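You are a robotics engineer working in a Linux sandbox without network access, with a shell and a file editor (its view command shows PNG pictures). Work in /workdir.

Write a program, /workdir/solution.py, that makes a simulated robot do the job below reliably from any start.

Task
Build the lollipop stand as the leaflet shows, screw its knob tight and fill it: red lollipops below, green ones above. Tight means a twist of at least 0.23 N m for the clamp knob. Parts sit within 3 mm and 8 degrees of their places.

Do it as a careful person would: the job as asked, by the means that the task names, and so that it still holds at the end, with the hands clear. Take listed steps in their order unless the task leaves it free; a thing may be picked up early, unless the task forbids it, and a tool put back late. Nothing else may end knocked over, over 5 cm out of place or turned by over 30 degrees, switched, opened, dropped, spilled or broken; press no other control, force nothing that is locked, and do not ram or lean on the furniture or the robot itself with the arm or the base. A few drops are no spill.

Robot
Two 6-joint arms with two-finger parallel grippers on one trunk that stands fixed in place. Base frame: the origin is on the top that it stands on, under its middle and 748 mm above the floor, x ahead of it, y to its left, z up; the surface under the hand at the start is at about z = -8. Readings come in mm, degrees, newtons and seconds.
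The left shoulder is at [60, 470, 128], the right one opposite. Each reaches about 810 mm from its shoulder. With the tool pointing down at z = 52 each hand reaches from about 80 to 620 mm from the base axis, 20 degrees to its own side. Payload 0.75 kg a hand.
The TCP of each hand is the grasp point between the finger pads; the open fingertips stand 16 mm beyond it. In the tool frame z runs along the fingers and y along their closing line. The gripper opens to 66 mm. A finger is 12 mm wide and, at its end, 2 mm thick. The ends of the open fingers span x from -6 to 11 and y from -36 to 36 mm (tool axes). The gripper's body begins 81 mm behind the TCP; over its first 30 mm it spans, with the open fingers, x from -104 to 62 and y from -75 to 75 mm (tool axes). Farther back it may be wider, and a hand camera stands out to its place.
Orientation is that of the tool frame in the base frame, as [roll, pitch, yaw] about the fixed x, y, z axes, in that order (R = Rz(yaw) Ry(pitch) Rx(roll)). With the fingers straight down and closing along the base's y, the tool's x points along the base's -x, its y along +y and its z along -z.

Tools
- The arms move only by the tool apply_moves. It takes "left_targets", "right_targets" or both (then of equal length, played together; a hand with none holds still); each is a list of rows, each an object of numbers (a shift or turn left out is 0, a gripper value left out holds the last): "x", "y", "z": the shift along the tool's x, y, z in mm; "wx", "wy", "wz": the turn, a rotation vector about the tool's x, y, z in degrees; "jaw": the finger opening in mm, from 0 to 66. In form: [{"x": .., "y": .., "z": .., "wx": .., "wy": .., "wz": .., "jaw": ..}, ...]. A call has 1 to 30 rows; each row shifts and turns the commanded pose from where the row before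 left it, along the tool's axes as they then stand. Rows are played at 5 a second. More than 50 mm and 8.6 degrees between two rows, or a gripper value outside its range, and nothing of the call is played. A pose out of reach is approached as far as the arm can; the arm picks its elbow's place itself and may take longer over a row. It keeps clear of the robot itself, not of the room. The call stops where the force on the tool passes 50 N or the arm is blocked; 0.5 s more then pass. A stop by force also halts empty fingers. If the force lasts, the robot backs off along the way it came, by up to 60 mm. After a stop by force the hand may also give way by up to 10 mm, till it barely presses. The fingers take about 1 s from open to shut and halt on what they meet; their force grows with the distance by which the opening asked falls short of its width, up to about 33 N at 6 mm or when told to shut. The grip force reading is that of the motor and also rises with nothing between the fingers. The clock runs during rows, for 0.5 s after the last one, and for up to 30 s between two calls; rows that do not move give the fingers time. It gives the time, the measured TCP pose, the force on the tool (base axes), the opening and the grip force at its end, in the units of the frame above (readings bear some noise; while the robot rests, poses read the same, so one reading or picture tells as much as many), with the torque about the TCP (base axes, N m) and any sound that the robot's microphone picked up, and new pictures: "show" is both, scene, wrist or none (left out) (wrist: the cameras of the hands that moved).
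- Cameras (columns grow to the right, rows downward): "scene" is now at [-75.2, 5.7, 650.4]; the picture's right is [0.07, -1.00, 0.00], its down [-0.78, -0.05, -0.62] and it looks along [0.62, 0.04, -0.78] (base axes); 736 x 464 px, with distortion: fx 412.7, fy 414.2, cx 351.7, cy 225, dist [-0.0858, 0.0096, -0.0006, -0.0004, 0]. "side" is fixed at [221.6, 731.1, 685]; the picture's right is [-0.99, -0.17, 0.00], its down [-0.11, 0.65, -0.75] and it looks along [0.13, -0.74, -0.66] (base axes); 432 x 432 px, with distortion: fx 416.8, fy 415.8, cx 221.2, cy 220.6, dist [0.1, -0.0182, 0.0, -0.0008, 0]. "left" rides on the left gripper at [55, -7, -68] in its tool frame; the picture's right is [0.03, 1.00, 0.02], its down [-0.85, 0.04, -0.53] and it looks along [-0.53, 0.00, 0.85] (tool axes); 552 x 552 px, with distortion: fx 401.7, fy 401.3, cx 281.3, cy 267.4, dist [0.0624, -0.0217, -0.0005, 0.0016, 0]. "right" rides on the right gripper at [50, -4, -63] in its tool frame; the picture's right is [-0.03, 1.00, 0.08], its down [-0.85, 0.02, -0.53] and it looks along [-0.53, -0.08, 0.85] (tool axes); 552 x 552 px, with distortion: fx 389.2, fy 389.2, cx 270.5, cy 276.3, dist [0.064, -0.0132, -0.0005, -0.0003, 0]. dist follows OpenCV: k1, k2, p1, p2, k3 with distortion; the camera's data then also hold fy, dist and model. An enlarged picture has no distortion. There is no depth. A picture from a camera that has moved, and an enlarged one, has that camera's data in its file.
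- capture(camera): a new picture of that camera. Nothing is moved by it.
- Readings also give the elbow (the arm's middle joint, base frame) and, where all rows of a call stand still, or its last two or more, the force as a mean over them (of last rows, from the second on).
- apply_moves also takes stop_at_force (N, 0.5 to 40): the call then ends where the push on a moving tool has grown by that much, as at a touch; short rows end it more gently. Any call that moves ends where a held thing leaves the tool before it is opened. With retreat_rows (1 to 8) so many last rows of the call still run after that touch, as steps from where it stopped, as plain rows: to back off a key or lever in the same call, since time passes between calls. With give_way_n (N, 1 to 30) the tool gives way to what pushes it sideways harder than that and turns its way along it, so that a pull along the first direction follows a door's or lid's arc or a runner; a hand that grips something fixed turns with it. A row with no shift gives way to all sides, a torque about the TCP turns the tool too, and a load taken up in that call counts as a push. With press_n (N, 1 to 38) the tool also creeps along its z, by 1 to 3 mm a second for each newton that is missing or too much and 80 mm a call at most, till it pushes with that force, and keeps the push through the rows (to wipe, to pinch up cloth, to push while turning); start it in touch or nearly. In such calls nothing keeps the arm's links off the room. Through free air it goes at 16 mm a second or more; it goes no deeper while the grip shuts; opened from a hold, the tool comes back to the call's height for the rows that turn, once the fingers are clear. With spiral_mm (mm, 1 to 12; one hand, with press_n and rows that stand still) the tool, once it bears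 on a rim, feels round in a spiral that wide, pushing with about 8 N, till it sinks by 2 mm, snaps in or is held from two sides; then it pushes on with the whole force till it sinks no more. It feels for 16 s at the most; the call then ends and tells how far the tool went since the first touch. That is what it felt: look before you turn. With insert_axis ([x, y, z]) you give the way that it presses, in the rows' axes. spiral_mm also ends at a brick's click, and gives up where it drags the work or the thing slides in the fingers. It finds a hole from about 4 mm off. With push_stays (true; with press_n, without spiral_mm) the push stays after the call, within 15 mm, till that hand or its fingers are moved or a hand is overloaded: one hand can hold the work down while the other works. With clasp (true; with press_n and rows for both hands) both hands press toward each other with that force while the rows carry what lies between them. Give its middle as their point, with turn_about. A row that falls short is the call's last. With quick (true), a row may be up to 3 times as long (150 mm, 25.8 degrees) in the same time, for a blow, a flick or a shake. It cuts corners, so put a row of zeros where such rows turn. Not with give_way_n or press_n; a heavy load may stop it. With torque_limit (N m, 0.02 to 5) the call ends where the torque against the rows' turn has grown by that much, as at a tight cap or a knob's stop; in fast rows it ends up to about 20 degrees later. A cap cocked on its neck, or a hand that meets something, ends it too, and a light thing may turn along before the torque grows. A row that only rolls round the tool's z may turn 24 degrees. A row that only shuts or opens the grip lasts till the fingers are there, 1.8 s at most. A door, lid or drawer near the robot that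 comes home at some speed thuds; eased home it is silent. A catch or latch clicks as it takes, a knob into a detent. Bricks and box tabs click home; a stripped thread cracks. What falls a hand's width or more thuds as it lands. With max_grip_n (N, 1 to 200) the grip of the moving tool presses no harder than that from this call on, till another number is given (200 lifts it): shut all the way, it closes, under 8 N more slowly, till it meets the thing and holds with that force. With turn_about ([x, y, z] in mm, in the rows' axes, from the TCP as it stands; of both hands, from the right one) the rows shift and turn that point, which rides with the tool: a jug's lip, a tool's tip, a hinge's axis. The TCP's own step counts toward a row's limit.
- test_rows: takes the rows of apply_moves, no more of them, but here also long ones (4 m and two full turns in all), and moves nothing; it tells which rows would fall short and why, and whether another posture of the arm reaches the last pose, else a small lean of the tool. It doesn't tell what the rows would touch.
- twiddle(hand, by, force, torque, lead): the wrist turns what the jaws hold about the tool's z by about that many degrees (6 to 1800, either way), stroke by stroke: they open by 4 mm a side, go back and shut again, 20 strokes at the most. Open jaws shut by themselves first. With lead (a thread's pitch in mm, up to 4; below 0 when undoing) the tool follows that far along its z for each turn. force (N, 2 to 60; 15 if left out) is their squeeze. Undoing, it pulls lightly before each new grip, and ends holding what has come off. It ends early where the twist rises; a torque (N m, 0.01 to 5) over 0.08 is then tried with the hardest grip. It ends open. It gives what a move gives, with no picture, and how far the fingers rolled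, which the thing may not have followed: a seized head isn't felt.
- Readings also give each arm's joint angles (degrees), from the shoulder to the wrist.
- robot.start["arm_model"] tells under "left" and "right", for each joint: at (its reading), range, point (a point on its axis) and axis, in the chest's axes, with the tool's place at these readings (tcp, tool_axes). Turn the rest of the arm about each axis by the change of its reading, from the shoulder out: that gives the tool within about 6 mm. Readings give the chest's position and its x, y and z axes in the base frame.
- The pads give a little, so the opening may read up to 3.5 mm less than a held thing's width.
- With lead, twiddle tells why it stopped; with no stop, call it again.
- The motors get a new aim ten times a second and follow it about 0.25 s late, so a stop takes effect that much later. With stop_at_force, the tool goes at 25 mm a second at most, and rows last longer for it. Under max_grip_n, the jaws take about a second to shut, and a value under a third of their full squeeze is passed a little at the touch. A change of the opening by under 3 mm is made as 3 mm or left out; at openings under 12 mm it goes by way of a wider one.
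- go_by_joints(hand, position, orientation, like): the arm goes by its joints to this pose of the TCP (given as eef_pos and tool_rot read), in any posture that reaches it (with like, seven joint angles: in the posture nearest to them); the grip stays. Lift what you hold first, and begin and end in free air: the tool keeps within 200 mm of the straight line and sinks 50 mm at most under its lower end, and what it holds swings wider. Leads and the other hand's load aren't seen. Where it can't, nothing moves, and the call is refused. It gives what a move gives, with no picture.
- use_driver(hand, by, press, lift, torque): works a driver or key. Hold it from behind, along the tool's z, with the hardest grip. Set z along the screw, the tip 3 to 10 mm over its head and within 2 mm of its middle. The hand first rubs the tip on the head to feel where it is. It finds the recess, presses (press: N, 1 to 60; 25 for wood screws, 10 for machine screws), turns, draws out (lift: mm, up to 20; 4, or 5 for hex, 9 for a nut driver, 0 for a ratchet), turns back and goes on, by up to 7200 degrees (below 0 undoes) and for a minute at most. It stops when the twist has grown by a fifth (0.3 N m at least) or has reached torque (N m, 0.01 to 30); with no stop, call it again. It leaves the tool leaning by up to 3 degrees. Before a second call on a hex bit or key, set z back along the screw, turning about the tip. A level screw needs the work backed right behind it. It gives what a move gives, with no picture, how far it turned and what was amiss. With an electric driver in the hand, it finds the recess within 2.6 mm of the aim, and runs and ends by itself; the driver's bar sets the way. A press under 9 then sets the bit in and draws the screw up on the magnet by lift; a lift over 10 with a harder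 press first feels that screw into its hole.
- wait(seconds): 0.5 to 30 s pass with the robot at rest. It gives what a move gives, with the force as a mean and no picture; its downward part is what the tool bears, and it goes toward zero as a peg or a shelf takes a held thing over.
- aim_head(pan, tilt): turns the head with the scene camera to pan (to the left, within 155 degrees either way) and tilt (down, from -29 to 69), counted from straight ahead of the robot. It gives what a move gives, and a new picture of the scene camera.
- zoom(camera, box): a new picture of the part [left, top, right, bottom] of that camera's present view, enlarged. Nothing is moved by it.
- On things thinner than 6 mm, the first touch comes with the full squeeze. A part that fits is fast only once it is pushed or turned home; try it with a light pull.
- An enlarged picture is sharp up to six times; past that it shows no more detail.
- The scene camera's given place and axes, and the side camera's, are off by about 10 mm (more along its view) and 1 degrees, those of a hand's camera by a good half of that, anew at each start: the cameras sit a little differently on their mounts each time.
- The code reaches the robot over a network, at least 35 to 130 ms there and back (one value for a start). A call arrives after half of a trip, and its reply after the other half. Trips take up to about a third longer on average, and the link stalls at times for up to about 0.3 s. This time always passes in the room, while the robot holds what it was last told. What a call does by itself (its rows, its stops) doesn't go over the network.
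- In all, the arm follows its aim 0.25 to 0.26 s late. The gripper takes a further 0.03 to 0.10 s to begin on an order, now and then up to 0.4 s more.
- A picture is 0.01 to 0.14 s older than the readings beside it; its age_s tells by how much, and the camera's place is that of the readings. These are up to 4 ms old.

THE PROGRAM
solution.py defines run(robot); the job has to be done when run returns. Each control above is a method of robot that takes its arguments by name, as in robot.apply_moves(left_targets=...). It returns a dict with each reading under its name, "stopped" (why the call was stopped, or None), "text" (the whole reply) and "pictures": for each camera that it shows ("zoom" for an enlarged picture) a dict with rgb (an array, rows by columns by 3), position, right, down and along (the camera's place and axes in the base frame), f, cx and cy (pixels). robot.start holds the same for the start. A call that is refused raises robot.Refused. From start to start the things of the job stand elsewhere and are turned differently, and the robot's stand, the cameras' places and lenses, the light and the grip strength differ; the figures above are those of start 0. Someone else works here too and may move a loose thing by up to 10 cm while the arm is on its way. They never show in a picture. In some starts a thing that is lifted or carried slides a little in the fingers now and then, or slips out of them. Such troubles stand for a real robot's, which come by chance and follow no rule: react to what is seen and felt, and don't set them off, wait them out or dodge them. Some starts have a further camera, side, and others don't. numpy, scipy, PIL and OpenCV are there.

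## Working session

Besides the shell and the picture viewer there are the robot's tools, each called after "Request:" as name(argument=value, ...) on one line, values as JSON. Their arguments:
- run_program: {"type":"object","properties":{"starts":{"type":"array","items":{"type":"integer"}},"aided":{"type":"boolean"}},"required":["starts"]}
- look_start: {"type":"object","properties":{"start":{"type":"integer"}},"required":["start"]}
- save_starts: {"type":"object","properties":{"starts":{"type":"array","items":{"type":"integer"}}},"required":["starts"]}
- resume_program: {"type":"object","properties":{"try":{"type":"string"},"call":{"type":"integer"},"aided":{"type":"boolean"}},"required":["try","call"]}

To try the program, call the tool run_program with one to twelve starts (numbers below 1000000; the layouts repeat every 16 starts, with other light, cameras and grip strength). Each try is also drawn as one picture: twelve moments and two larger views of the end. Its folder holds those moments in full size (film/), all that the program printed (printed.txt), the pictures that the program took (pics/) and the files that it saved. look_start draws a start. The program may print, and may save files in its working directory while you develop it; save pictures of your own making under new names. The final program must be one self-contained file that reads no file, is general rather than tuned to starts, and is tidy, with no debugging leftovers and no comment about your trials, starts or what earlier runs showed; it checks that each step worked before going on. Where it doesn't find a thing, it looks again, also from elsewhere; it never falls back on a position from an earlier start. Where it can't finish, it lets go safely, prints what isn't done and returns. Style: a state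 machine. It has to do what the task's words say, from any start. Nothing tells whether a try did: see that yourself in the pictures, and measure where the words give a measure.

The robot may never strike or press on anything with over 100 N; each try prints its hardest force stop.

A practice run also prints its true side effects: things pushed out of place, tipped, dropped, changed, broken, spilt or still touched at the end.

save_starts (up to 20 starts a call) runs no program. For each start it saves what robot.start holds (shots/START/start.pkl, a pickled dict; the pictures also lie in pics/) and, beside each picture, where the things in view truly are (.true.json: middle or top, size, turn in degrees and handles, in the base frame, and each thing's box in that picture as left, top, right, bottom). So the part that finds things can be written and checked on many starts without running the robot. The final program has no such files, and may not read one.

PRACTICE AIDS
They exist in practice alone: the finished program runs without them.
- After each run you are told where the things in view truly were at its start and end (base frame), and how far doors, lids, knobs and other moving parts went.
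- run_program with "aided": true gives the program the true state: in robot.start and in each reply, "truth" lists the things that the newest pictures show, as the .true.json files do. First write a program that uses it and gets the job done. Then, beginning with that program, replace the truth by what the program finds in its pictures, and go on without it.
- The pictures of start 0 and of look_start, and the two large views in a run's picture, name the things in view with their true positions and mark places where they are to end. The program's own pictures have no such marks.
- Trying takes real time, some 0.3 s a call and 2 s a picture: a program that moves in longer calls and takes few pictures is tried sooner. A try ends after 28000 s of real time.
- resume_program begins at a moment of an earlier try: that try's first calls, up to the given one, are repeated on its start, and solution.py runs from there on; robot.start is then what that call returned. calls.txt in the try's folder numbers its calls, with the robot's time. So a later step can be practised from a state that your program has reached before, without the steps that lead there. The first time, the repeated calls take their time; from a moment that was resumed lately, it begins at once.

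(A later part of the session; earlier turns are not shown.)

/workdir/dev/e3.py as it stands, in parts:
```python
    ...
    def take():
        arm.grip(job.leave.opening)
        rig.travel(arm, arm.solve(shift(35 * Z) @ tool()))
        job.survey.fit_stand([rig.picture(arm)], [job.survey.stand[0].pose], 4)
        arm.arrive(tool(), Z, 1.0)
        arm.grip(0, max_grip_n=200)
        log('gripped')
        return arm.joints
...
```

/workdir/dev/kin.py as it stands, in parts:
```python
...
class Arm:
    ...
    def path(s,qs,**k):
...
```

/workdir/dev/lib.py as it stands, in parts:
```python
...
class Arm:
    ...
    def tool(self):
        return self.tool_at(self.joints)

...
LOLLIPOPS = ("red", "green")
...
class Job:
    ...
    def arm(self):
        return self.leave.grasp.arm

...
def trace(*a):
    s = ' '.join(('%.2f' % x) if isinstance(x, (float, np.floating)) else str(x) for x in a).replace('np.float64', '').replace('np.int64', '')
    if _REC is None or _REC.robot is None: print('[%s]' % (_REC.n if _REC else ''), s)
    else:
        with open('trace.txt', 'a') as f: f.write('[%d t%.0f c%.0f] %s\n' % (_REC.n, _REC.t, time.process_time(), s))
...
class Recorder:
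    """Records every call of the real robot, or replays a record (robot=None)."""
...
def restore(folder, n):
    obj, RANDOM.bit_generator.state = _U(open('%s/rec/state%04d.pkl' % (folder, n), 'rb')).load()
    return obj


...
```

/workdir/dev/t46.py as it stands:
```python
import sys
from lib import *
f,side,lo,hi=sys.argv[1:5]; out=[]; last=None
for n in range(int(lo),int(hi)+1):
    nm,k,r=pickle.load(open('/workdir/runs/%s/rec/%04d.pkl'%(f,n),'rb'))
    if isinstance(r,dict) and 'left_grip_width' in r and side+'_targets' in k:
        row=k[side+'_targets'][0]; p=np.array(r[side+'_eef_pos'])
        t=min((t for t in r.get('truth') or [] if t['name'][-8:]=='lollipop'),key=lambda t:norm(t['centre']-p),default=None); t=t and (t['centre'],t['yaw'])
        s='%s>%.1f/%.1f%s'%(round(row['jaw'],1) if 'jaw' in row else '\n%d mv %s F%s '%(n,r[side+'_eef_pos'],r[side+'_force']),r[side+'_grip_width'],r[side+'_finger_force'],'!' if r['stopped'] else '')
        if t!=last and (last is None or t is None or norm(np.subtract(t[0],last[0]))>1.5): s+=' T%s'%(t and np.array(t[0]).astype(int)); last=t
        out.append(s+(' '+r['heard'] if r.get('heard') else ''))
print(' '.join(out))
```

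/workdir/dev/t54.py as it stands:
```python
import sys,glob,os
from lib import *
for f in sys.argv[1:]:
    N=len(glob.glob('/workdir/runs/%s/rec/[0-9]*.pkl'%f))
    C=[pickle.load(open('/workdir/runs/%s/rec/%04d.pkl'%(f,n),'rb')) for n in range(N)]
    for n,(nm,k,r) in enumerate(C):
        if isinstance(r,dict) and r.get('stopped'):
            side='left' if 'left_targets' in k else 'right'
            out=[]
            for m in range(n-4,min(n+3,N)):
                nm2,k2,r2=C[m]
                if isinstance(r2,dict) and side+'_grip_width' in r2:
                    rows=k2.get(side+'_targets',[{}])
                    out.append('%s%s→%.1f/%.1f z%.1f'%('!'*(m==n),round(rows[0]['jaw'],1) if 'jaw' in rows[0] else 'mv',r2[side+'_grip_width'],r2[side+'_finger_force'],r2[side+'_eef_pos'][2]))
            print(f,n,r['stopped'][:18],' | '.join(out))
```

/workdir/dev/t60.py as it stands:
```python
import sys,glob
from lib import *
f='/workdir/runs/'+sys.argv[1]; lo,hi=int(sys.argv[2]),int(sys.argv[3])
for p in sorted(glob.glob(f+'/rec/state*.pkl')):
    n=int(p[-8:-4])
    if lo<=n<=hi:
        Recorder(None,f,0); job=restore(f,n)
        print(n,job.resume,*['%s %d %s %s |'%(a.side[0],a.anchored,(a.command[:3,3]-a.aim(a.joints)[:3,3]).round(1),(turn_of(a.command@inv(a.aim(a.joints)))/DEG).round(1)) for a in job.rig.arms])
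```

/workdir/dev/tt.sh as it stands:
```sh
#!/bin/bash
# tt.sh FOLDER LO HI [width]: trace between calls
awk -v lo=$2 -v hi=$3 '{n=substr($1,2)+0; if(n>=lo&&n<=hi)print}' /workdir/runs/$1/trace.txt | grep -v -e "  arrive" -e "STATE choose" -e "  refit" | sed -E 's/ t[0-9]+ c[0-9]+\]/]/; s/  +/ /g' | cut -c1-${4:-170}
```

```bash
cd /workdir/dev; export OMP_NUM_THREADS=1; python3 t54.py 067_start163 067_start174 | grep -v "held thing" | cut -c1-330; ./tt.sh 067_start163 885 936 260; python3 t46.py 067_start163 right 895 936; echo; ./tt.sh 067_start148 985 1004 260;  python3 t46.py 067_start148 right 990 1004
```

```text
067_start163 168 stopped in row 1 ( 27.2→27.3/0.0 z19.7 | 25.1→24.8/1.9 z19.7 | 29.8→29.6/0.0 z19.7 | 26.6→26.7/0.2 z19.7 | !24.5→24.6/2.4 z19.7 | 29.6→29.4/0.0 z19.4 | 26.4→26.5/0.1 z19.7
067_start163 171 stopped in row 1 ( 26.6→26.7/0.2 z19.7 | 24.5→24.6/2.4 z19.7 | 29.6→29.4/0.0 z19.4 | 26.4→26.5/0.1 z19.7 | !24.3→24.4/2.8 z19.8 | 25.4→24.4/2.9 z19.8 | mv→24.4/2.7 z79.9
067_start163 789 stopped in row 1 ( 27.9→27.9/0.0 z20.5 | 25.7→25.4/2.1 z20.8 | 30.4→30.4/0.0 z20.8 | 27.4→27.5/0.1 z20.8 | !25.3→25.2/2.5 z20.7 | 30.2→30.2/0.1 z20.7 | 27.2→27.3/0.1 z20.6
067_start163 792 stopped in row 1 ( 27.4→27.5/0.1 z20.8 | 25.3→25.2/2.5 z20.7 | 30.2→30.2/0.1 z20.7 | 27.2→27.3/0.1 z20.6 | !25.1→25.2/1.9 z20.6 | 30.2→30.0/0.1 z20.6 | 27.0→27.1/0.0 z20.6
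067_start163 795 stopped in row 1 ( 27.2→27.3/0.1 z20.6 | 25.1→25.2/1.9 z20.6 | 30.2→30.0/0.1 z20.6 | 27.0→27.1/0.0 z20.6 | !24.9→25.0/3.1 z20.6 | 26.0→25.0/2.8 z20.6 | mv→25.0/3.1 z74.4
067_start163 840 stopped in row 1 ( 25.6→25.4/0.1 z15.1 | 23.2→23.1/2.4 z15.1 | 28.1→28.1/0.0 z15.1 | 25.1→25.2/0.0 z15.1 | !23.0→23.1/2.4 z15.1 | 28.1→27.9/0.0 z15.1 | 24.9→25.0/0.1 z15.1
067_start163 1042 stopped in row 1 ( 27.2→27.3/0.0 z16.4 | 25.1→24.8/2.2 z16.4 | 29.8→29.6/0.0 z16.4 | 26.6→26.7/0.1 z16.5 | !24.5→24.6/3.1 z16.5 | 25.6→24.6/1.9 z16.5 | mv→24.6/2.4 z70.8
067_start163 1151 stopped in row 1 ( 26.8→26.9/0.1 z16.6 | 24.7→24.4/2.2 z16.6 | 29.4→29.4/0.1 z16.6 | 26.4→26.5/0.1 z16.6 | !24.3→24.1/2.6 z16.6 | 25.1→24.1/2.5 z16.6 | mv→24.1/2.1 z18.3
067_start163 1200 stopped in row 1 ( 26.8→26.9/0.1 z18.5 | 24.7→24.6/2.4 z18.5 | 29.6→29.6/0.1 z18.5 | 26.6→26.7/0.0 z18.5 | !24.5→24.4/2.6 z18.5 | 25.4→24.4/2.6 z18.5 | mv→24.4/2.9 z74.4
067_start163 1270 stopped in row 1 ( 27.0→27.1/0.0 z20.0 | 24.9→24.8/1.8 z20.0 | 29.8→29.6/0.1 z20.0 | 26.6→26.7/0.1 z20.0 | !24.5→24.6/2.6 z20.0 | 25.6→24.6/2.4 z20.0 | mv→24.6/3.0 z83.0
067_start163 1328 stopped in row 1 ( 26.0→26.0/0.1 z13.6 | 23.8→23.7/1.7 z13.7 | 28.7→28.8/0.0 z13.7 | 25.8→25.6/0.1 z13.7 | !23.4→23.5/2.2 z13.8 | 28.5→28.6/0.1 z13.7 | 25.6→25.4/0.1 z13.5
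067_start163 1393 stopped in row 1 ( mv→41.6/0.0 z16.6 | mv→42.0/2.2 z13.3 | mv→41.6/0.0 z15.3 | mv→43.5/6.1 z12.8 | !28.8→33.6/0.1 z12.4 | 31.4→30.7/0.1 z12.6 | 35.7→35.7/0.1 z12.6
067_start163 1418 stopped in row 1 ( 26.8→26.9/0.0 z12.6 | 24.7→24.6/1.8 z12.6 | 29.6→29.4/0.0 z12.6 | 26.4→26.5/0.0 z12.6 | !24.3→24.4/2.7 z12.6 | 25.4→24.4/2.5 z12.6 | mv→24.4/3.2 z65.9
067_start174 167 stopped in row 1 ( 27.2→27.2/0.2 z11.2 | 25.0→24.8/1.2 z10.8 | 29.8→29.8/0.0 z10.6 | 26.8→26.8/0.0 z10.6 | !24.6→24.2/1.5 z10.7 | 29.2→29.2/0.0 z10.7 | 26.2→26.2/0.1 z10.7
067_start174 170 stopped in row 1 ( 26.8→26.8/0.0 z10.6 | 24.6→24.2/1.5 z10.7 | 29.2→29.2/0.0 z10.7 | 26.2→26.2/0.1 z10.7 | !24.0→24.0/2.2 z10.7 | 29.0→29.0/0.1 z10.7 | 26.0→26.0/0.1 z10.7
067_start174 768 stopped in row 1 ( 25.8→25.8/0.0 z7.8 | 23.6→23.5/1.7 z7.8 | 28.5→28.5/0.1 z7.8 | 25.5→25.5/0.0 z7.8 | !23.3→23.2/2.2 z7.8 | 28.2→28.2/0.0 z7.8 | 25.2→25.2/0.0 z7.8
067_start174 771 stopped in row 1 ( 25.5→25.5/0.0 z7.8 | 23.3→23.2/2.2 z7.8 | 28.2→28.2/0.0 z7.8 | 25.2→25.2/0.0 z7.8 | !23.0→23.0/2.6 z7.8 | 24.0→23.0/3.3 z7.8 | mv→23.0/2.9 z60.3
067_start174 837 stopped in row 1 ( 27.2→27.2/0.0 z12.8 | 25.0→24.8/1.5 z12.8 | 29.8→29.8/0.1 z12.8 | 26.8→26.8/0.2 z12.8 | !24.6→24.2/1.8 z12.8 | 29.2→29.2/0.0 z12.8 | 26.2→26.2/0.1 z12.8
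067_start174 840 stopped in row 1 ( 26.8→26.8/0.2 z12.8 | 24.6→24.2/1.8 z12.8 | 29.2→29.2/0.0 z12.8 | 26.2→26.2/0.1 z12.8 | !24.0→24.0/2.7 z12.8 | 25.0→24.0/2.1 z12.8 | mv→24.0/2.1 z72.0
067_start174 916 stopped in row 1 ( 28.0→28.0/0.1 z14.4 | 25.8→25.2/0.8 z14.4 | 30.2→30.0/0.1 z14.4 | 27.0→27.0/0.0 z14.4 | !24.8→24.5/1.7 z14.5 | 29.5→29.5/0.0 z14.5 | 26.5→26.5/0.2 z14.7
067_start174 919 stopped in row 1 ( 27.0→27.0/0.0 z14.4 | 24.8→24.5/1.7 z14.5 | 29.5→29.5/0.0 z14.5 | 26.5→26.5/0.2 z14.7 | !24.3→24.2/1.5 z14.7 | 29.2→29.2/0.1 z14.7 | 26.2→26.2/0.0 z14.7
067_start174 998 stopped in row 1 ( 26.0→26.0/0.1 z15.2 | 23.8→23.5/1.4 z15.2 | 28.5→28.5/0.0 z15.2 | 25.5→25.5/0.1 z15.2 | !23.3→23.2/1.8 z15.3 | 28.2→28.2/0.1 z15.3 | 25.2→25.2/0.1 z15.3
067_start174 1001 stopped in row 1 ( 25.5→25.5/0.1 z15.2 | 23.3→23.2/1.8 z15.3 | 28.2→28.2/0.1 z15.3 | 25.2→25.2/0.1 z15.3 | !23.0→23.0/2.3 z15.3 | 28.0→28.0/0.1 z15.3 | 25.0→25.0/0.0 z15.3
067_start174 1053 stopped in row 1 ( 27.5→27.5/0.1 z13.5 | 25.3→25.0/1.4 z13.5 | 30.0→30.0/0.1 z13.5 | 27.0→27.0/0.1 z13.6 | !24.8→24.5/1.4 z13.5 | 29.5→29.5/0.1 z13.0 | 26.5→26.5/0.1 z13.7
067_start174 1056 stopped in row 1 ( 27.0→27.0/0.1 z13.6 | 24.8→24.5/1.4 z13.5 | 29.5→29.5/0.1 z13.0 | 26.5→26.5/0.1 z13.7 | !24.3→24.2/2.9 z13.6 | 25.2→24.2/2.5 z13.6 | mv→24.2/2.4 z79.1
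067_start174 1119 stopped in row 1 ( 27.5→27.5/0.0 z16.8 | 25.3→25.0/1.4 z16.8 | 30.0→29.8/0.0 z16.8 | 26.8→26.8/0.1 z16.8 | !24.6→24.5/0.4 z17.1 | 29.5→29.5/0.0 z16.9 | 26.5→26.5/0.0 z16.8
067_start174 1122 stopped in row 1 ( 26.8→26.8/0.1 z16.8 | 24.6→24.5/0.4 z17.1 | 29.5→29.5/0.0 z16.9 | 26.5→26.5/0.0 z16.8 | !24.3→24.0/1.7 z16.8 | 29.0→29.0/0.0 z16.6 | 26.0→26.0/0.1 z16.8
067_start174 1125 stopped in row 1 ( 26.5→26.5/0.0 z16.8 | 24.3→24.0/1.7 z16.8 | 29.0→29.0/0.0 z16.6 | 26.0→26.0/0.1 z16.8 | !23.8→24.0/3.1 z16.7 | 25.0→24.0/2.5 z16.7 | mv→23.8/2.1 z75.2
067_start174 1196 stopped in row 1 ( 26.0→26.0/0.0 z9.9 | 23.8→23.5/1.9 z10.2 | 28.5→28.5/0.1 z10.6 | 25.5→25.5/0.0 z10.2 | !23.3→23.2/2.1 z10.4 | 28.2→28.2/0.1 z10.4 | 25.2→25.2/0.1 z10.5
067_start174 1256 stopped in row 8 ( mv→8.0/0.1 z42.2 | mv→12.0/12.2 z10.9 | !mv→11.5/0.0 z11.7 | mv→11.0/0.1 z48.7 | mv→11.0/0.1 z48.5
067_start174 1287 stopped in row 1 ( 28.3→28.0/0.0 z15.8 | 25.8→25.2/0.5 z15.8 | 30.2→30.2/0.0 z15.8 | 27.2→27.2/0.0 z15.8 | !25.0→24.8/1.6 z15.8 | 29.8→29.8/0.1 z15.8 | 26.8→26.8/0.1 z15.8
067_start174 1290 stopped in row 1 ( 27.2→27.2/0.0 z15.8 | 25.0→24.8/1.6 z15.8 | 29.8→29.8/0.1 z15.8 | 26.8→26.8/0.1 z15.8 | !24.6→24.5/2.5 z15.9 | 29.5→29.5/0.2 z15.9 | 26.5→26.5/0.1 z15.9
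067_start174 1293 stopped in row 1 ( 26.8→26.8/0.1 z15.8 | 24.6→24.5/2.5 z15.9 | 29.5→29.5/0.2 z15.9 | 26.5→26.5/0.1 z15.9 | !24.3→24.2/2.6 z15.9 | 25.2→24.2/2.6 z15.9 | mv→24.2/2.4 z78.7
[885] stand [0.02 0.01 0. ] 0.08 0.67
[885] STATE inspect
[886] view right 1 0.97
[889] view right 2 0.68
[892] head red [ 159.44 -195.38 5.6 ] [1. 0.66 0.97]
[892] inspect red [ 159.86 -194.98 5.74] [-0.08 -0.1 0.11] [0.72 0.68 0.15] 7.09 35.47 3 0.72
[892] STATE plan
[892] plan red takes 4 direct 0.11 tried 0 ('right', (0.11), array([ 160., -195., 6.]), array([-0.62, -0.08, -0.78])) ('right', (0.0), array([228., -37., 104.]), array([-0.12, 0.78, -0.62])) axis [ 0.53 -0.58 -0.62] width 23.82 way [ 0. 0. 50.]
[892] STATE pick
[897] spot [ 0.38 -0.62 0. ] 0.62
[904] grip 30.90 23.82 6.10
[905] SETBACK the fingers did not close on the red 
[905] STATE recover
[906] STATE look
[911] stand [0. 0.03 0. ] 0.00 0.66
[911] STATE inspect
[912] view left 1 0.98
[915] view left 2 0.77
[918] head red [138.22 198.13 5.6 ] [0.96 0.96 0.98]
[918] inspect red [138.56 194.81 5.71] [-0.16 -0.31 0.15] [ 0.08 -0.99 0.14] 1.22 -69.29 3 0.65
[918] STATE plan
[918] plan red takes 2 direct 0.11 tried 0 ('right', (0.11), array([139., 195., 6.]), array([ 0.14, 0.61, -0.78])) ('right', (0.0), array([228., -37., 104.]), array([-0.15, 0.7 , -0.7 ])) axis [ 0.64 -0.31 -0.7 ] width 23.11 way [ 0. 0. 50.]
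[918] STATE pick
[925] spot [-0.28 0.54 0. ] 0.59
[935] grip 25.00 23.11 2.40
[936] STATE aim

895 mv [194.6, -180.6, 86.8] F[0.1, 0.7, 4.7] >42.0/0.0 T[ 140 -214    2] 
896 mv [197.1, -183.4, 59.5] F[1.0, 0.7, 3.5] >42.0/0.1 
898 mv [169.4, -186.8, 24.6] F[1.0, 2.2, 3.3] >42.0/0.1 
899 mv [165.0, -190.2, 18.1] F[2.9, 1.9, 1.6] >42.0/0.1 
900 mv [169.2, -191.1, 21.3] F[-1.5, 0.2, -6.8] >42.0/0.0 
901 mv [166.7, -190.3, 17.3] F[5.6, 5.2, 7.8] >41.8/0.0 28.8>30.9/6.0 28.7>30.9/6.5 31.9>30.9/6.1 41.8>40.7/0.1 
906 mv [182.4, -186.5, 38.4] F[-1.2, 0.2, -6.3] >41.8/0.0 
908 mv [321.8, -445.8, 338.0] F[1.0, -0.2, -5.2] >41.8/0.2 T[ 373 -307    2] 
909 mv [309.8, -464.7, 357.7] F[0.4, 0.3, -5.2] >41.8/0.1 T[ 161 -379    6] 41.1>41.8/0.1 
923 mv [129.9, 141.3, 218.9] F[-1.3, -11.3, -2.1] >41.8/0.2 T[233  88  77] 
924 mv [130.0, 157.2, 60.6] F[0.2, -9.5, 1.6] >41.8/0.1 T[134 222   2] 
926 mv [135.5, 184.5, 23.4] F[-1.5, -15.1, 0.5] >41.8/0.0 
927 mv [136.8, 189.9, 16.6] F[-1.5, -13.0, 2.7] >41.8/0.0 
928 mv [137.2, 183.9, 22.6] F[1.8, 17.3, -4.2] >41.8/0.0 
929 mv [137.7, 188.9, 16.6] F[-0.9, -16.9, 3.1] >41.8/0.0 28.1>27.7/0.1 25.5>25.2/1.2 30.2>30.2/0.1 27.2>27.3/0.2 25.1>25.0/2.6 26.0>25.0/2.4 
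936 mv [138.5, 189.3, 66.5] F[0.0, 0.6, -5.9] >25.0/2.4 T[135 223  52]

[985] view right 1 0.98
[988] view right 2 0.92
[991] head green [ 265.72 -327.66 8.35] [1. 1. 0.99]
[991] inspect green [ 265.4 -326.78 9.78] [-0.82 0.39 1.4 ] [-0.67 -0.72 0.16] 2.12 -106.14 3 0.66
[991] STATE plan
[991] plan green takes 1 direct 0.07 tried 0 ('right', (0.07), array([ 265., -327., 10.]), array([ 0.26, 0.55, -0.79])) ('right', (0.0), array([250., 55., 181.]), array([ 0.71, -0.07, -0.7 ])) axis [ 0.64 0.31 -0.7 ] width 24.14 way [ 0. 0. 50.]
[991] STATE pick
[995] spot [ 1.09 -1.35 0. ] 0.48
[1000] grip 30.60 24.14 5.10
[1001] SETBACK the fingers did not close on the green 
[1001] STATE recover
[1002] STATE look

990 mv [297.4, -229.8, 69.3] F[-2.0, -2.6, 3.0] >43.0/0.0 T[ 285 -307    6] 42.1>43.0/0.1 
994 mv [247.7, -358.8, 55.2] F[6.0, 0.0, -0.4] >43.0/0.1 
996 mv [260.7, -333.6, 19.8] F[0.5, -2.2, 3.7] >43.0/0.1 
997 mv [262.6, -330.9, 16.6] F[-0.1, -1.8, 3.4] >43.0/0.1 29.1>30.6/5.2 28.4>30.6/5.3 31.6>30.6/5.1 42.1>41.2/0.1 
1002 mv [250.9, -346.8, 36.9] F[1.4, 1.1, -6.2] >42.6/0.0 
1004 mv [314.2, -469.7, 353.8] F[0.9, -0.8, -4.8] >42.6/0.1
```

```bash
cd /workdir/dev; export OMP_NUM_THREADS=1; cat src/20_shapes.py; cat > t63.py <<'E'
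import sys,glob
from lib import *
for g in sys.argv[1:]:
 for f in sorted(glob.glob('/workdir/runs/'+g+'*')):
  out={'left':[],'right':[]}; last=None
  if not os.path.exists(f+'/trace.txt'): continue
  for l in open(f+'/trace.txt'):
    if 'STATE' not in l: continue
    n=int(l[1:].split()[0]); st=l.split()[-1]
    if st=='insert' and last=='aim':
        Recorder(None,f,0); job=restore(f,n)
        if job.thing.kind in LOLLIPOPS:
            d=job.take.tool[:3,:3]@(job.arm.hold[:3,3]-job.take.grasp.hold[:3,3])
            out[job.arm.side].append('%.1f'%-d[2])
    last=st
  print(f[14:],'L',*out['left'],'  R',*out['right'])
E
python3 t63.py 067
```

```text
# ------------------------------------------------------------------------------ shapes

HEAD = 12.0             # radius of a lollipop's head
STICK = 69.5            # from the middle of the head to the end of the stick
LYING = 81 * DEG        # how far a lollipop is tipped when it lies on the table
DISC = 4.3              # thickness of a tier's disc
HUB = 26.8              # height of a tier's hub, and of the knob
SOCKET = 25.5           # height of a socket's mouth over the tier's underside
COLLAR = 38.6           # height of the foot's collar, on which the large tier rests
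SLEEVE = 40.6           # height of the sleeve
THREAD = 6.5            # how far the knob is screwed down
POST = 148.0            # height of the foot with its post and stud
SOCKETS = {"large tier": [63.4 * unit(x * X + y * Y) for x in (-1, 1) for y in (-1, 1)],
           "small tier": [35.4 * way for way in (X, Y, -X, -Y)]}
STACK = {"large tier": COLLAR, "sleeve": COLLAR + HUB, "small tier": COLLAR + HUB + SLEEVE,
         "knob": COLLAR + 2 * HUB + SLEEVE}
BEARERS = {"red": "large tier", "green": "small tier"}


def hole(radius, height, sides, at=(0, 0)):
    """The dark mouth of a hole, which shows in pictures but takes up no room."""
    return lathe([(radius, height - 0.05), (radius, height + 0.05)], sides, "hole", at)


def tier_shape(kind, radius, colour):
    solids = [lathe([(radius, 0), (radius, DISC)], 48, colour),
              lathe([(15.1, DISC), (15.1, HUB)], 24, colour), hole(8.5, HUB, 4), hole(8.5, 0, 4)]
    for place in SOCKETS[kind]:
        solids += [lathe([(6.2, DISC), (6.2, SOCKET)], 14, colour, place),
                   hole(4.3, SOCKET, 10, place)]
    return solids


def lollipop_shape(colour):
    return [lathe([(4.7, 11.4), (10, 7), (HEAD, 0), (10.5, -6.2), (2.3, -15)], 14, colour),
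            lathe([(2.3, -15), (5.4, -21)], 8, colour),
            lathe([(1.7, -STICK), (1.7, -21)], 10, "white")]


def head_shape(colour):
    arc = np.arange(12, 180, 26) * DEG
    return [lathe(1.02 * HEAD * np.c_[np.sin(arc), np.cos(arc)], 14, colour)]


def finger_shape(side):
    def section(z, xs, ys):
        return [(x, side * y, z) for x in xs for y in ys]
    knuckle = section(-25, (-23, 16), (2.5, 22))
    return [Solid(section(16, (-4.5, 6.5), (0, 2)) + knuckle, margin=0.8),
            Solid(knuckle + section(-50, (-31, 26), (4, 29)) + section(-72, (-25, 20), (6, 29)),
                  margin=1.5)]


SHAPES = {
    "foot": [lathe([(61.5, 0), (61.5, 9.5), (12.8, 21.5)], 48, "red"),
             lathe([(12.8, 21.5), (12.8, COLLAR)], 20, "red"),
             lathe([(8.1, COLLAR), (8.1, 126), (4.6, 130.5)], 4, "metal"),
             lathe([(3.7, 130.5), (3.7, POST - 1)], 10, "metal")],
    "large tier": tier_shape("large tier", 75.0, "yellow"),
    "small tier": tier_shape("small tier", 45.0, "blue"),
    "sleeve": [lathe([(13.5, 0), (13.5, SLEEVE)], 24, "white"),
               hole(8.8, 0, 16), hole(8.8, SLEEVE, 16)],
    "knob": [lathe([(14.8, 0), (14.8, 21.7), (11.8, HUB)], 24, "black"), hole(4.2, 0, 10)],
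    "red": lollipop_shape("red"),
    "green": lollipop_shape("green"),
    "red head": head_shape("red"),
    "green head": head_shape("green"),
    "holder": [box((-101, 101), (-21, 21), (0, 13), "wood")]
    + [lathe([(6.6, 13), (6.6, 35.7)], 12, "white", (x, 0)) for x in (-81, -27, 27, 81)],
    "leaflet": [prism([(0, 4.7), (2.5, 3), (152.5, 263), (150, 264.7)], 210, "white", 2),
                prism([(1, 0), (194, 0), (194, 3), (1, 3)], 210),
                prism([(3, 0), (194, 0), (150, 255)], 130)],
    "table": [box((-300, 1000), (-900, 900), (-50, 0))],
    "headroom": [box((-300, 1000), (-900, 900), (0, 190)), box((450, 1000), (-900, 900), (0, 350))],
    "room": [lathe([(51, -20), (51, 0)], 20), lathe([(46, 0), (46, 40), (38, 56)], 20),
             prism([(-32, 0), (32, 0), (18, 70), (-46, 70)], 32, margin=5),
             prism([(-46, 70), (18, 70), (-88, 600), (-152, 600)], 32, margin=20),
             box((-200, -60), (-60, 60), (640, 760), margin=50),
             box((790, 900), (-900, 900), (0, 900)), box((-300, 900), (680, 900), (0, 900)),
             box((-300, 900), (-900, -680), (0, 900))],
    "reserve": [lathe([(57, 0), (57, 45), (45, 66)], 20)],
    "mount": [box((-200, 105), (-105, 105), (-148, -128)),
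              Solid([(x, y * side, z) for x, y in ((-200, 102), (56, 102), (102, 56))
                     for side in (-1, 1) for z in (-128, -118)]),
              lathe([(75, -128), (75, -50), (55, 20)], 12, margin=25)],
    "upper arm": [box((-25, 25), (-50, 50), (0, 320), margin=10),
                  box((0, 85), (-50, 50), (275, 325), margin=10)],
    "forearm": [box((-28, 28), (-50, 50), (-25, 200), margin=10),
                lathe([(45, 200), (45, 320)], 8, margin=10)],
    "hand": [box((-35, 27), (-77, 77), (-100, -69), margin=3),
             box((-42, 35), (-35, 35), (-225, -100), margin=5),
             box((-118, -40), (-25, 38), (-140, -92), margin=4)],
    "turning hand": [lathe([(28, 5), (62, 60), (62, 95)], 12), lathe([(85, 85), (128, 110), (128, 250)], 12)],
    "camera": [box((-14, 14), (-14, 14), (-28, 0), margin=3)],
    "left finger": finger_shape(1),
    "right finger": finger_shape(-1),
}


067_start119 L -2.7 -3.5   R -2.4
067_start148 L 0.3 0.5 -0.2   R 2.6
067_start15 L 0.7 -2.3 -1.2   R
067_start162 L -1.0 -3.1 -7.3 -2.8   R 0.6 -2.5 -2.0 -1.0
067_start163 L -3.7 -1.0 0.8   R 1.0 -0.6 -0.4 -0.9 -1.4
067_start166 L -0.8 -0.9 -2.1 -1.5   R -2.8 3.2 -1.3 -4.0
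067_start174 L 2.7 -0.1 -0.2   R -1.3 -1.4 1.7 0.3
067_start179 L -4.2 0.1 -2.2 -1.1 -1.5   R -2.1 -2.0 0.3
```

```bash
cd /workdir/dev; export OMP_NUM_THREADS=1; awk '{n=substr($1,2)+0; if(n>=1375&&n<=1422)print}' ../runs/067_start163/trace.txt | cut -c1-300; python3 t46.py 067_start163 left 1384 1400; ls ../runs/067_start163/dbg | sed -n '/13[6-9][0-9]/p'
```

```text
[1378 t2108 c211]   head green [336.02 190.99   5.6 ] [0.97 0.97 0.97]
[1378 t2108 c213] inspect green [336.4  191.31   6.25] [-0.12 -0.18  0.71] [-0.9  -0.41 -0.11] 0.29 -108.05 3 0.65
[1378 t2108 c213] STATE plan
[1378 t2108 c213] plan green takes 2 direct 0.22 tried 0 ('left', (0.21), array([336., 191.,   6.]), array([ 0.73, -0.19, -0.66])) ('left', (0.01), array([254.,  -2., 170.]), array([-0.76, -0.4 , -0.51])) axis [ 0.63 -0.58 -0.51] width 23.82 way [ 0.  0. 50.]
[1378 t2108 c213] STATE pick
[1384 t2125 c214] spot [ 0.74 -0.86  0.  ] 0.50
[1386 t2130 c214]   arrive [-12.4   -3.18   0.94] [-0.01  0.38 -0.75]
[1388 t2133 c214]   arrive [4.92 0.02 0.7 ] [ 0.05 -0.33  0.43]
[1390 t2136 c214]   arrive [ 2.08 -1.52  1.15] [-0.4  -0.27 -0.2 ]
[1392 t2140 c214]   arrive [-1.43  0.23  0.74] [0.21 0.15 0.08]
[1393 t2140 c214]   grip stop stopped in row 1 (left hand): the force on the tool passed its limit a 33.60 0.10
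[1419 t2166 c214] grip 24.40 23.82 2.50
[1420 t2170 c214] STATE aim

1385 mv [323.8, 212.5, 13.2] F[-7.5, 9.0, 7.2] >41.8/0.8 T[359 204   9] 
1386 mv [324.9, 209.9, 13.0] F[-29.8, 17.9, 23.5] >42.8/4.1 
1387 mv [336.4, 214.5, 15.8] F[-1.6, -0.2, -5.4] >41.6/0.0 
1388 mv [341.8, 213.3, 12.8] F[-15.8, 9.1, 17.6] >43.0/4.8 
1389 mv [334.7, 211.9, 16.6] F[4.7, -6.4, -6.3] >41.6/0.0 
1390 mv [339.2, 211.7, 13.3] F[-12.1, 9.9, 14.1] >42.0/2.2 
1391 mv [333.0, 214.4, 15.3] F[3.7, -5.0, -6.8] >41.6/0.0 
1392 mv [335.5, 213.4, 12.8] F[-23.1, 14.6, 25.0] >43.5/6.1 28.8>33.6/0.1! T[361 208  10] 31.4>30.7/0.1 35.7>35.7/0.1 32.7>32.8/0.1 30.6>29.6/0.2 34.6>34.6/0.0 31.6>31.7/0.1 29.5>28.8/0.1
1363_measured.jpg
1378_inspect.jpg
1384_spot.jpg
```

```bash
cd /workdir/dev; export OMP_NUM_THREADS=1; awk '{n=substr($1,2)+0; if(n>=1235&&n<=1262)print}' ../runs/067_start174/trace.txt | cut -c1-300; python3 t46.py 067_start174 right 1248 1260;python3 t46.py 067_start174 left 1248 1260; ls ../runs/067_start174/dbg | sed -n '/12[3-9][0-9]/p'
```

```text
[1236 t1874 c153] stand [ 0.01 -0.01  0.  ] -0.18 0.61
[1236 t1874 c153]   refit 0.67 0.63
[1236 t1874 c153] measured [-0.36  0.11 -0.02] [-0.01  0.    1.  ] 2 0.67
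[1236 t1874 c154] mounted green [-0.29 -0.66  1.14] [-0.01  0.    1.  ]
[1236 t1874 c154] STATE look
[1243 t1892 c154] stand [ 0.03 -0.03  0.  ] 0.13 0.62
[1243 t1892 c154] STATE choose
[1243 t1892 c154] STATE inspect
[1244 t1892 c154] view right 1 0.85
[1247 t1897 c155] view right 2 0.57
[1250 t1902 c156]   head green [ 559.19 -131.17    2.49] [0.97 0.97 0.33]
[1250 t1902 c157] inspect green [ 559.98 -130.25    2.74] [0.3  0.43 0.16] [-0.21  0.97  0.15] 1.74 82.76 3 0.68
[1250 t1902 c157] STATE plan
[1250 t1902 c160] plan green takes 0 direct inf tried 0
[1250 t1902 c161] plan green takes by the stick 1.81 [ 0.25  0.05 -0.97] [array([-39.97,  -1.55,   1.  ])] 8.36
[1250 t1902 c161] STATE drag
[1254 t1912 c161] spot [0.45 0.08 0.  ] 0.68
[1256 t1916 c161] SETBACK the right arm stopped: stopped in row 8 (right hand): the force on the tool passed its limit at 50 N (the readings are from after the stop); the commanded pose is now the measured one 
[1256 t1916 c161] STATE recover
[1257 t1918 c161] STATE look
[1262 t1924 c161] stand [ 0.03 -0.02  0.  ] 0.02 0.62

1249 mv [437.5, -196.2, 79.4] F[6.1, 9.9, -2.8] >42.0/0.0 T[ 568 -154    0] 8.4>8.0/0.0 
1253 mv [546.1, -161.0, 42.2] F[-10.9, -6.9, -0.4] >8.0/0.1 
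1255 mv [548.4, -159.3, 10.9] F[-25.8, -14.6, 25.0] >12.0/12.2 
1256 mv [555.0, -157.8, 11.7] F[6.0, 3.4, -0.4] >11.5/0.0! T[ 575 -152    0] 
1257 mv [557.6, -156.8, 48.7] F[1.9, 2.1, -4.9] >11.0/0.1 
1260 mv [317.0, -463.3, 361.0] F[5.2, -0.1, 6.1] >11.0/0.0 T[303 -60  76]

1232_measured.jpg
1236_measured.jpg
1250_inspect.jpg
1254_spot.jpg
1270_inspect.jpg
1276_spot.jpg
```

```bash
cd /workdir/dev; export OMP_NUM_THREADS=1; sed -i 's/(turn_of(a.command@inv(a.aim(a.joints)))\/DEG).round(1)/(a.command[:3,3]-a.tool_at(a.read)[:3,3]).round(1)/' t60.py; python3 t60.py 067_start15 730 950 | grep -e pick -e aim -e inspect;  python3 t60.py 067_start174 730 1260 | grep -e pick -e aim -e inspect -e drag
```

```text
738 inspect l 1 [-2.9  0.2 -0.1] [-3.7  0.2  4. ] | r 1 [-3.  -2.  -0.2] [-3.7 -2.   3.9] |
747 pick l 1 [-1.5 -0.9 -7.1] [-2.  -0.9  6. ] | r 1 [-3.  -2.  -0.2] [-3.7 -2.   3.9] |
770 aim l 0 [1.9 0.1 0.3] [ 2.3 -3.2  5.8] | r 1 [-3.  -2.  -0.2] [-3.7 -2.   3.9] |
799 inspect l 1 [-1.7  1.   3.9] [-2.5  1.   8. ] | r 1 [-6.6 -2.8 -0.5] [-7.4 -2.8  3.8] |
807 pick l 1 [ 1.3 -0.3 -2.3] [ 3.2 -0.5  3.9] | r 1 [-6.6 -2.8 -0.5] [-7.4 -2.8  3.8] |
830 aim l 0 [-0.6  0.4  0.6] [ 2.4 -1.3  5.6] | r 1 [-6.6 -2.8 -0.5] [-7.4 -2.8  3.8] |
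873 inspect l 1 [-1.9  0.2  3.8] [-2.6  0.2  7.9] | r 1 [-8.2 -2.6  0.6] [-8.9 -2.6  5. ] |
883 pick l 1 [ 1.2 -3.  -6. ] [ 1.1 -3.   8.2] | r 1 [-8.4 -2.2  0.7] [-9.2 -2.2  5. ] |
910 aim l 0 [-1.8  0.8 -0.1] [ 1.  -1.1 13.8] | r 1 [-8.4 -2.7  0.7] [-9.2 -2.7  5. ] |
949 inspect l 1 [-2.   0.9 -0. ] [-2.7  0.8  4.1] | r 1 [-11.   -2.2   5.7] [-11.8  -2.2  10.1] |
738 inspect l 1 [-2.4  1.6 -1.2] [-3.1  1.6  2.8] | r 1 [-3.3 -2.9 -1.8] [-4.  -2.9  2.5] |
745 pick l 1 [-2.4  1.6 -1.2] [-3.1  1.6  2.8] | r 1 [-0.5  0.6 -1.6] [0.3 0.8 5.5] |
773 aim l 1 [-2.4  1.6 -1.2] [-3.1  1.6  2.8] | r 0 [2.8 1.  0.8] [3.7 0.  4.2] |
812 inspect l 1 [-4.3  2.7 -0.2] [-5.   2.7  3.8] | r 1 [-2.  -0.8  4.2] [-2.8 -0.8  8.4] |
819 pick l 1 [-4.3  2.7 -0.2] [-5.   2.7  3.8] | r 1 [1.1 2.8 7.7] [ 2.4  4.5 18.1] |
842 aim l 1 [-4.3  2.7 -0.2] [-5.   2.7  3.8] | r 0 [ 0.3 -0.3 -0.7] [ 2.2  1.7 10.9] |
891 inspect l 1 [-4.6  3.9  4.5] [-5.3  3.9  8.6] | r 1 [-1.9 -2.3 -0.8] [-2.6 -2.3  3.5] |
901 pick l 1 [-5.1  3.3  0.2] [-5.8  3.2  4.2] | r 1 [-0.3  0.9 -6.5] [-1.   0.9  8.7] |
924 aim l 1 [-5.1  3.3  0.2] [-5.8  3.2  4.2] | r 0 [ 0.4 -2.  -0.3] [0.9 1.9 9.4] |
964 inspect l 1 [-7.1  2.9  2.1] [-7.9  2.9  6.2] | r 1 [ 0.1 -1.5  3.7] [-0.6 -1.5  7.9] |
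974 pick l 1 [-7.7  2.8 -1. ] [-8.5  2.8  3.1] | r 1 [-1.3  1.4 -6.6] [-0.3  2.8  9.2] |
1021 inspect l 1 [-9.4  3.9  0.8] [-10.2   3.9   5. ] | r 1 [-2.2  1.1  3.4] [-2.9  1.1  7.6] |
1030 pick l 1 [-10.6   3.5   0.9] [-11.4   3.5   5.1] | r 1 [-0.5  1.9 -1.8] [0.6 3.8 5.2] |
1058 aim l 0 [ 0.3 -2.3 -1.3] [-1.2 -2.7 17.1] | r 1 [-2.3 -0.9  4.3] [-3.  -0.9  8.6] |
1090 inspect l 1 [-1.3  3.4  2.4] [-2.1  3.4  6.3] | r 1 [-4.4 -2.6  5.4] [-5.1 -2.6  9.7] |
1099 pick l 1 [ 0.1 -1.7 -6.8] [ 0.6 -2.6  7. ] | r 1 [-3.6 -1.4  9.7] [-4.3 -1.4 14. ] |
1127 aim l 0 [-0.3  0.4 -0.9] [ 1.5 -1.7  9.1] | r 1 [-3.6 -0.4  8.4] [-4.3 -0.4 12.7] |
1160 inspect l 1 [-3.1  0.4 -1.7] [-3.8  0.4  2.3] | r 1 [-5.5 -0.5 13.4] [-6.2 -0.5 17.8] |
1169 pick l 1 [-0.5  0.  -7.2] [-0.2  0.7  9.3] | r 1 [-5.  -0.3 13.2] [-5.7 -0.3 17.5] |
1201 aim l 0 [-1.   0.8 -2.6] [ 1.3 -1.6 12.3] | r 1 [-5.1 -1.3 12.8] [-5.8 -1.3 17.1] |
1243 inspect l 1 [-0.8  1.2  3.4] [-1.5  1.2  7.3] | r 1 [-6.9 -2.3 17.3] [-7.6 -2.3 21.7] |
1250 drag l 1 [-0.8  1.2  3.4] [-1.5  1.2  7.3] | r 1 [ 4.5 -1.  22.5] [ 6.7  1.3 33.3] |
```

```bash
cd /workdir/dev; cat ed.py; grep -n "other(" src/*.py | grep -v "^src/90\|^src/70\|^src/50\|^src/80"; cat src/60_calibration.py
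```

```text
import glob
def sub(a,b,n=1):
    hits=[f for f in sorted(glob.glob('/workdir/dev/src/*.py')) if a in open(f).read()]
    c=sum(open(f).read().count(a) for f in hits)
    assert c==n or (n is None and c),'%d hits for: %s'%(c,a[:90])
    for f in hits: s=open(f).read(); open(f,'w').write(s.replace(a,b))
def between(a,z,b):
    """replaces from a up to (not including) z"""
    hits=[f for f in sorted(glob.glob('/workdir/dev/src/*.py')) if a in open(f).read()]
    assert len(hits)==1 and open(hits[0]).read().count(a)==1,'hits %s for: %s'%(hits,a[:90])
    s=open(hits[0]).read(); i=s.index(a); j=s.index(z,i+len(a)) if z else len(s); open(hits[0],'w').write(s[:i]+b+s[j:])
# ------------------------------------------------------------------------- calibration

Sighting = namedtuple("Sighting", "shot colour bearing")


class Calibration:
    """Finds the errors of the joints and of the cameras' places, and the table's height.

    The lollipops' heads are the landmarks.  The unknowns are, for each arm, its joints' errors,
    its camera's pose and its shoulder's pose (2 x 18), then the head camera's pose (6), the
    landmarks' common height (1), and each landmark's place (3)."""

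    def __init__(self, rig):
        self.rig, self.colours, self.marks = rig, [], []
        self.shots, self.sightings, self.album = [(None, None)], [], []

    def find_marks(self):
        rig, height = self.rig, self.rig.level + HEAD
        picture = rig.picture()
        for colour in ("red", "green"):
            for rough in find_heads(picture, colour, height, 0.3):
                place = picture.on_level(rough, height)
                near = [bearing for bearing in find_heads(rig.close_up(place, 60), colour, height)
                        if angle(bearing, rough) < 0.5 * DEG]
                if near and all(norm(place - mark) > HEAD for mark in self.marks):
                    self.sightings.append(Sighting(0, colour, near[0]))
                    self.colours.append(colour)
                    self.marks.append(picture.on_level(near[0], height))
        if len(self.marks) < 3:
            raise Setback("too few lollipops in sight to calibrate on")

    def tour(self, arm, count=14):
        """Takes pictures of the landmarks from well above the table."""
        marks, stops = np.array(self.marks), []
        for mark in itertools.islice(itertools.cycle(marks), 6 * count):
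            group = marks[np.argsort(norm(marks - mark, axis=1))[:3]]
            rating, joints = self.rig.viewpoint(arm, group, (280, 460), (35, 88), count=3)
            if rating > 0.4 and len(stops) < count:
                stops.append(joints)
            if len(stops) == count:
                break
        while stops:
            nearest = np.argmin([abs(joints - arm.joints).max() for joints in stops])
            self.rig.travel(arm, stops.pop(nearest))
            picture = self.rig.picture(arm)
            self.album.append(picture)
            self.sightings += [Sighting(len(self.shots), colour, bearing)
                               for colour in ("red", "green")
                               for bearing in find_heads(picture, colour, marks[0, 2], 0.3)]
            self.shots.append((arm, arm.read))
        self.rig.travel(arm, PARKED)

    def misses(self, unknowns):
        """For each sighting and each landmark, the angle between them along the picture's axes."""
        cameras = [nudged(self.rig.head.pose, unknowns[36:42])]
        for arm, read in self.shots[1:]:
            joints, camera, shoulder = unknowns[:36].reshape(2, 3, 6)[self.rig.arms.index(arm)]
            cameras.append(nudged(arm.shoulder, shoulder) @ inv(arm.shoulder)
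                           @ arm.tool_at(read + joints) @ nudged(arm.camera, camera))
        marks = self.marks + unknowns[43:].reshape(-1, 3) + unknowns[42] * Z
        bearings = np.array([unit(put(inv(camera), marks)) for camera in cameras])
        shots, _, seen = map(np.array, zip(*self.sightings))
        return (bearings[shots] - seen[:, None])[..., :2]

    def slopes(self, unknowns, spread):
        misses = self.misses(unknowns)
        return misses, np.stack([(self.misses(unknowns + step) - misses) * 1000
                                 for step in np.diag(spread / 1000)], -1)

    def solve(self):
        of_arm = np.repeat([3 * DEG, 3 * DEG, 5, 0.5 * DEG, 4, 0.3 * DEG], 3)
        spread = np.r_[of_arm, of_arm, [10] * 3, [DEG] * 3, 6, [20, 20, 4] * len(self.marks)]
        unlike = np.array([[seen.colour != colour for colour in self.colours]
                           for seen in self.sightings])
        owners = [np.array([self.shots[seen.shot][0] is arm for seen in self.sightings])
                  for arm in self.rig.arms]
        misses, slopes = self.slopes(0 * spread, spread)
        best, fewest = None, math.inf
        for _ in range(4):
            unknowns = 0 * spread
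            for own, joints in zip(owners, (slice(0, 6), slice(18, 24))):
                unknowns[joints] = spread[joints] * rough_errors(
                    misses[own], slopes[own][..., joints], unlike[own])
            unknowns, errors = self.refine(unknowns, spread.copy(), unlike)
            strays = max((errors[own] > 0.3 * DEG).mean() if own.sum() > 15 else 1
                         for own in owners)
            if strays < fewest:
                best, fewest = unknowns, strays
            trace("calibration", len(self.marks), [o.sum() for o in owners], strays, np.median(errors) / DEG)  # DEV
            if strays < 0.25:
                break
        if fewest > 0.5:
            raise Setback("the hands' pictures do not agree with the head's")
        for arm, (joints, camera, shoulder) in zip(self.rig.arms, best[:36].reshape(2, 3, 6)):
            arm.error = joints
            arm.camera, arm.shoulder = nudged(arm.camera, camera), nudged(arm.shoulder, shoulder)
            arm.anchored = False
            trace(arm.side, joints / DEG, camera[:3], camera[3:] / DEG, shoulder[:3])  # DEV
        for picture, (arm, read) in zip(self.album, self.shots[1:]):
            picture.pose = arm.tool_at(read + arm.error) @ arm.camera
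            picture.screens = Crowd(arm.bodies(read + arm.error)[:2])
        self.rig.head.pose = nudged(self.rig.head.pose, best[36:42])
        self.rig.table.pose = shift((self.rig.level + best[42]) * Z)
        trace("head", best[36:39], best[39:42] / DEG, "level", self.rig.level, best[45::3])  # DEV

    def refine(self, unknowns, spread, unlike):
        """Gauss-Newton with each sighting tied to its nearest landmark, ever more strictly."""
        every = np.arange(len(self.sightings))
        trust = np.array([3 if seen.shot == 0 else 1 for seen in self.sightings])
        for number, tolerance in enumerate(np.r_[np.geomspace(2, 0.15, 9), [0.12] * 4] * DEG):
            if number == 9:
                # Heads at the commonest height lie on the table, the others on something.
                heights = unknowns[45::3] + unknowns[42]
                crowding = np.exp(-(heights[:, None] - heights) ** 2 / 8).sum(1) - heights / 100
                unknowns[42] = heights[crowding.argmax()]
                unknowns[45::3] = heights - unknowns[42]
                spread[45::3] = np.where(abs(unknowns[45::3]) < 3, 0.4, 15)
            misses, slopes = self.slopes(unknowns, spread)
            nearest = (norm(misses, axis=2) + unlike).argmin(1)
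            misses, slopes = misses[every, nearest], slopes[every, nearest]
            errors = norm(misses, axis=1)
            weights = trust / (1 + (errors / (2 * tolerance)) ** 2) / (0.6 * tolerance)
            system = (slopes * weights[:, None, None]).reshape(-1, len(spread))
            pull = system.T @ (misses * weights[:, None]).ravel() + unknowns / spread
            stiffness = system.T @ system + np.eye(len(spread))
            unknowns = unknowns - spread * np.linalg.solve(stiffness, pull)
        return unknowns, errors


def rough_errors(misses, slopes, unlike):
    """The joint errors, in units of their spread, that bring most sightings near a landmark."""
    def score(steps, blur):
        errors = norm(misses[..., None] + slopes @ steps.T, axis=2) + unlike[..., None]
        return np.exp(-(errors.min(1) / ((2 + 2 * blur) * DEG)) ** 2).sum(0)
    return best_step(score, np.ones(6), count=600)
```

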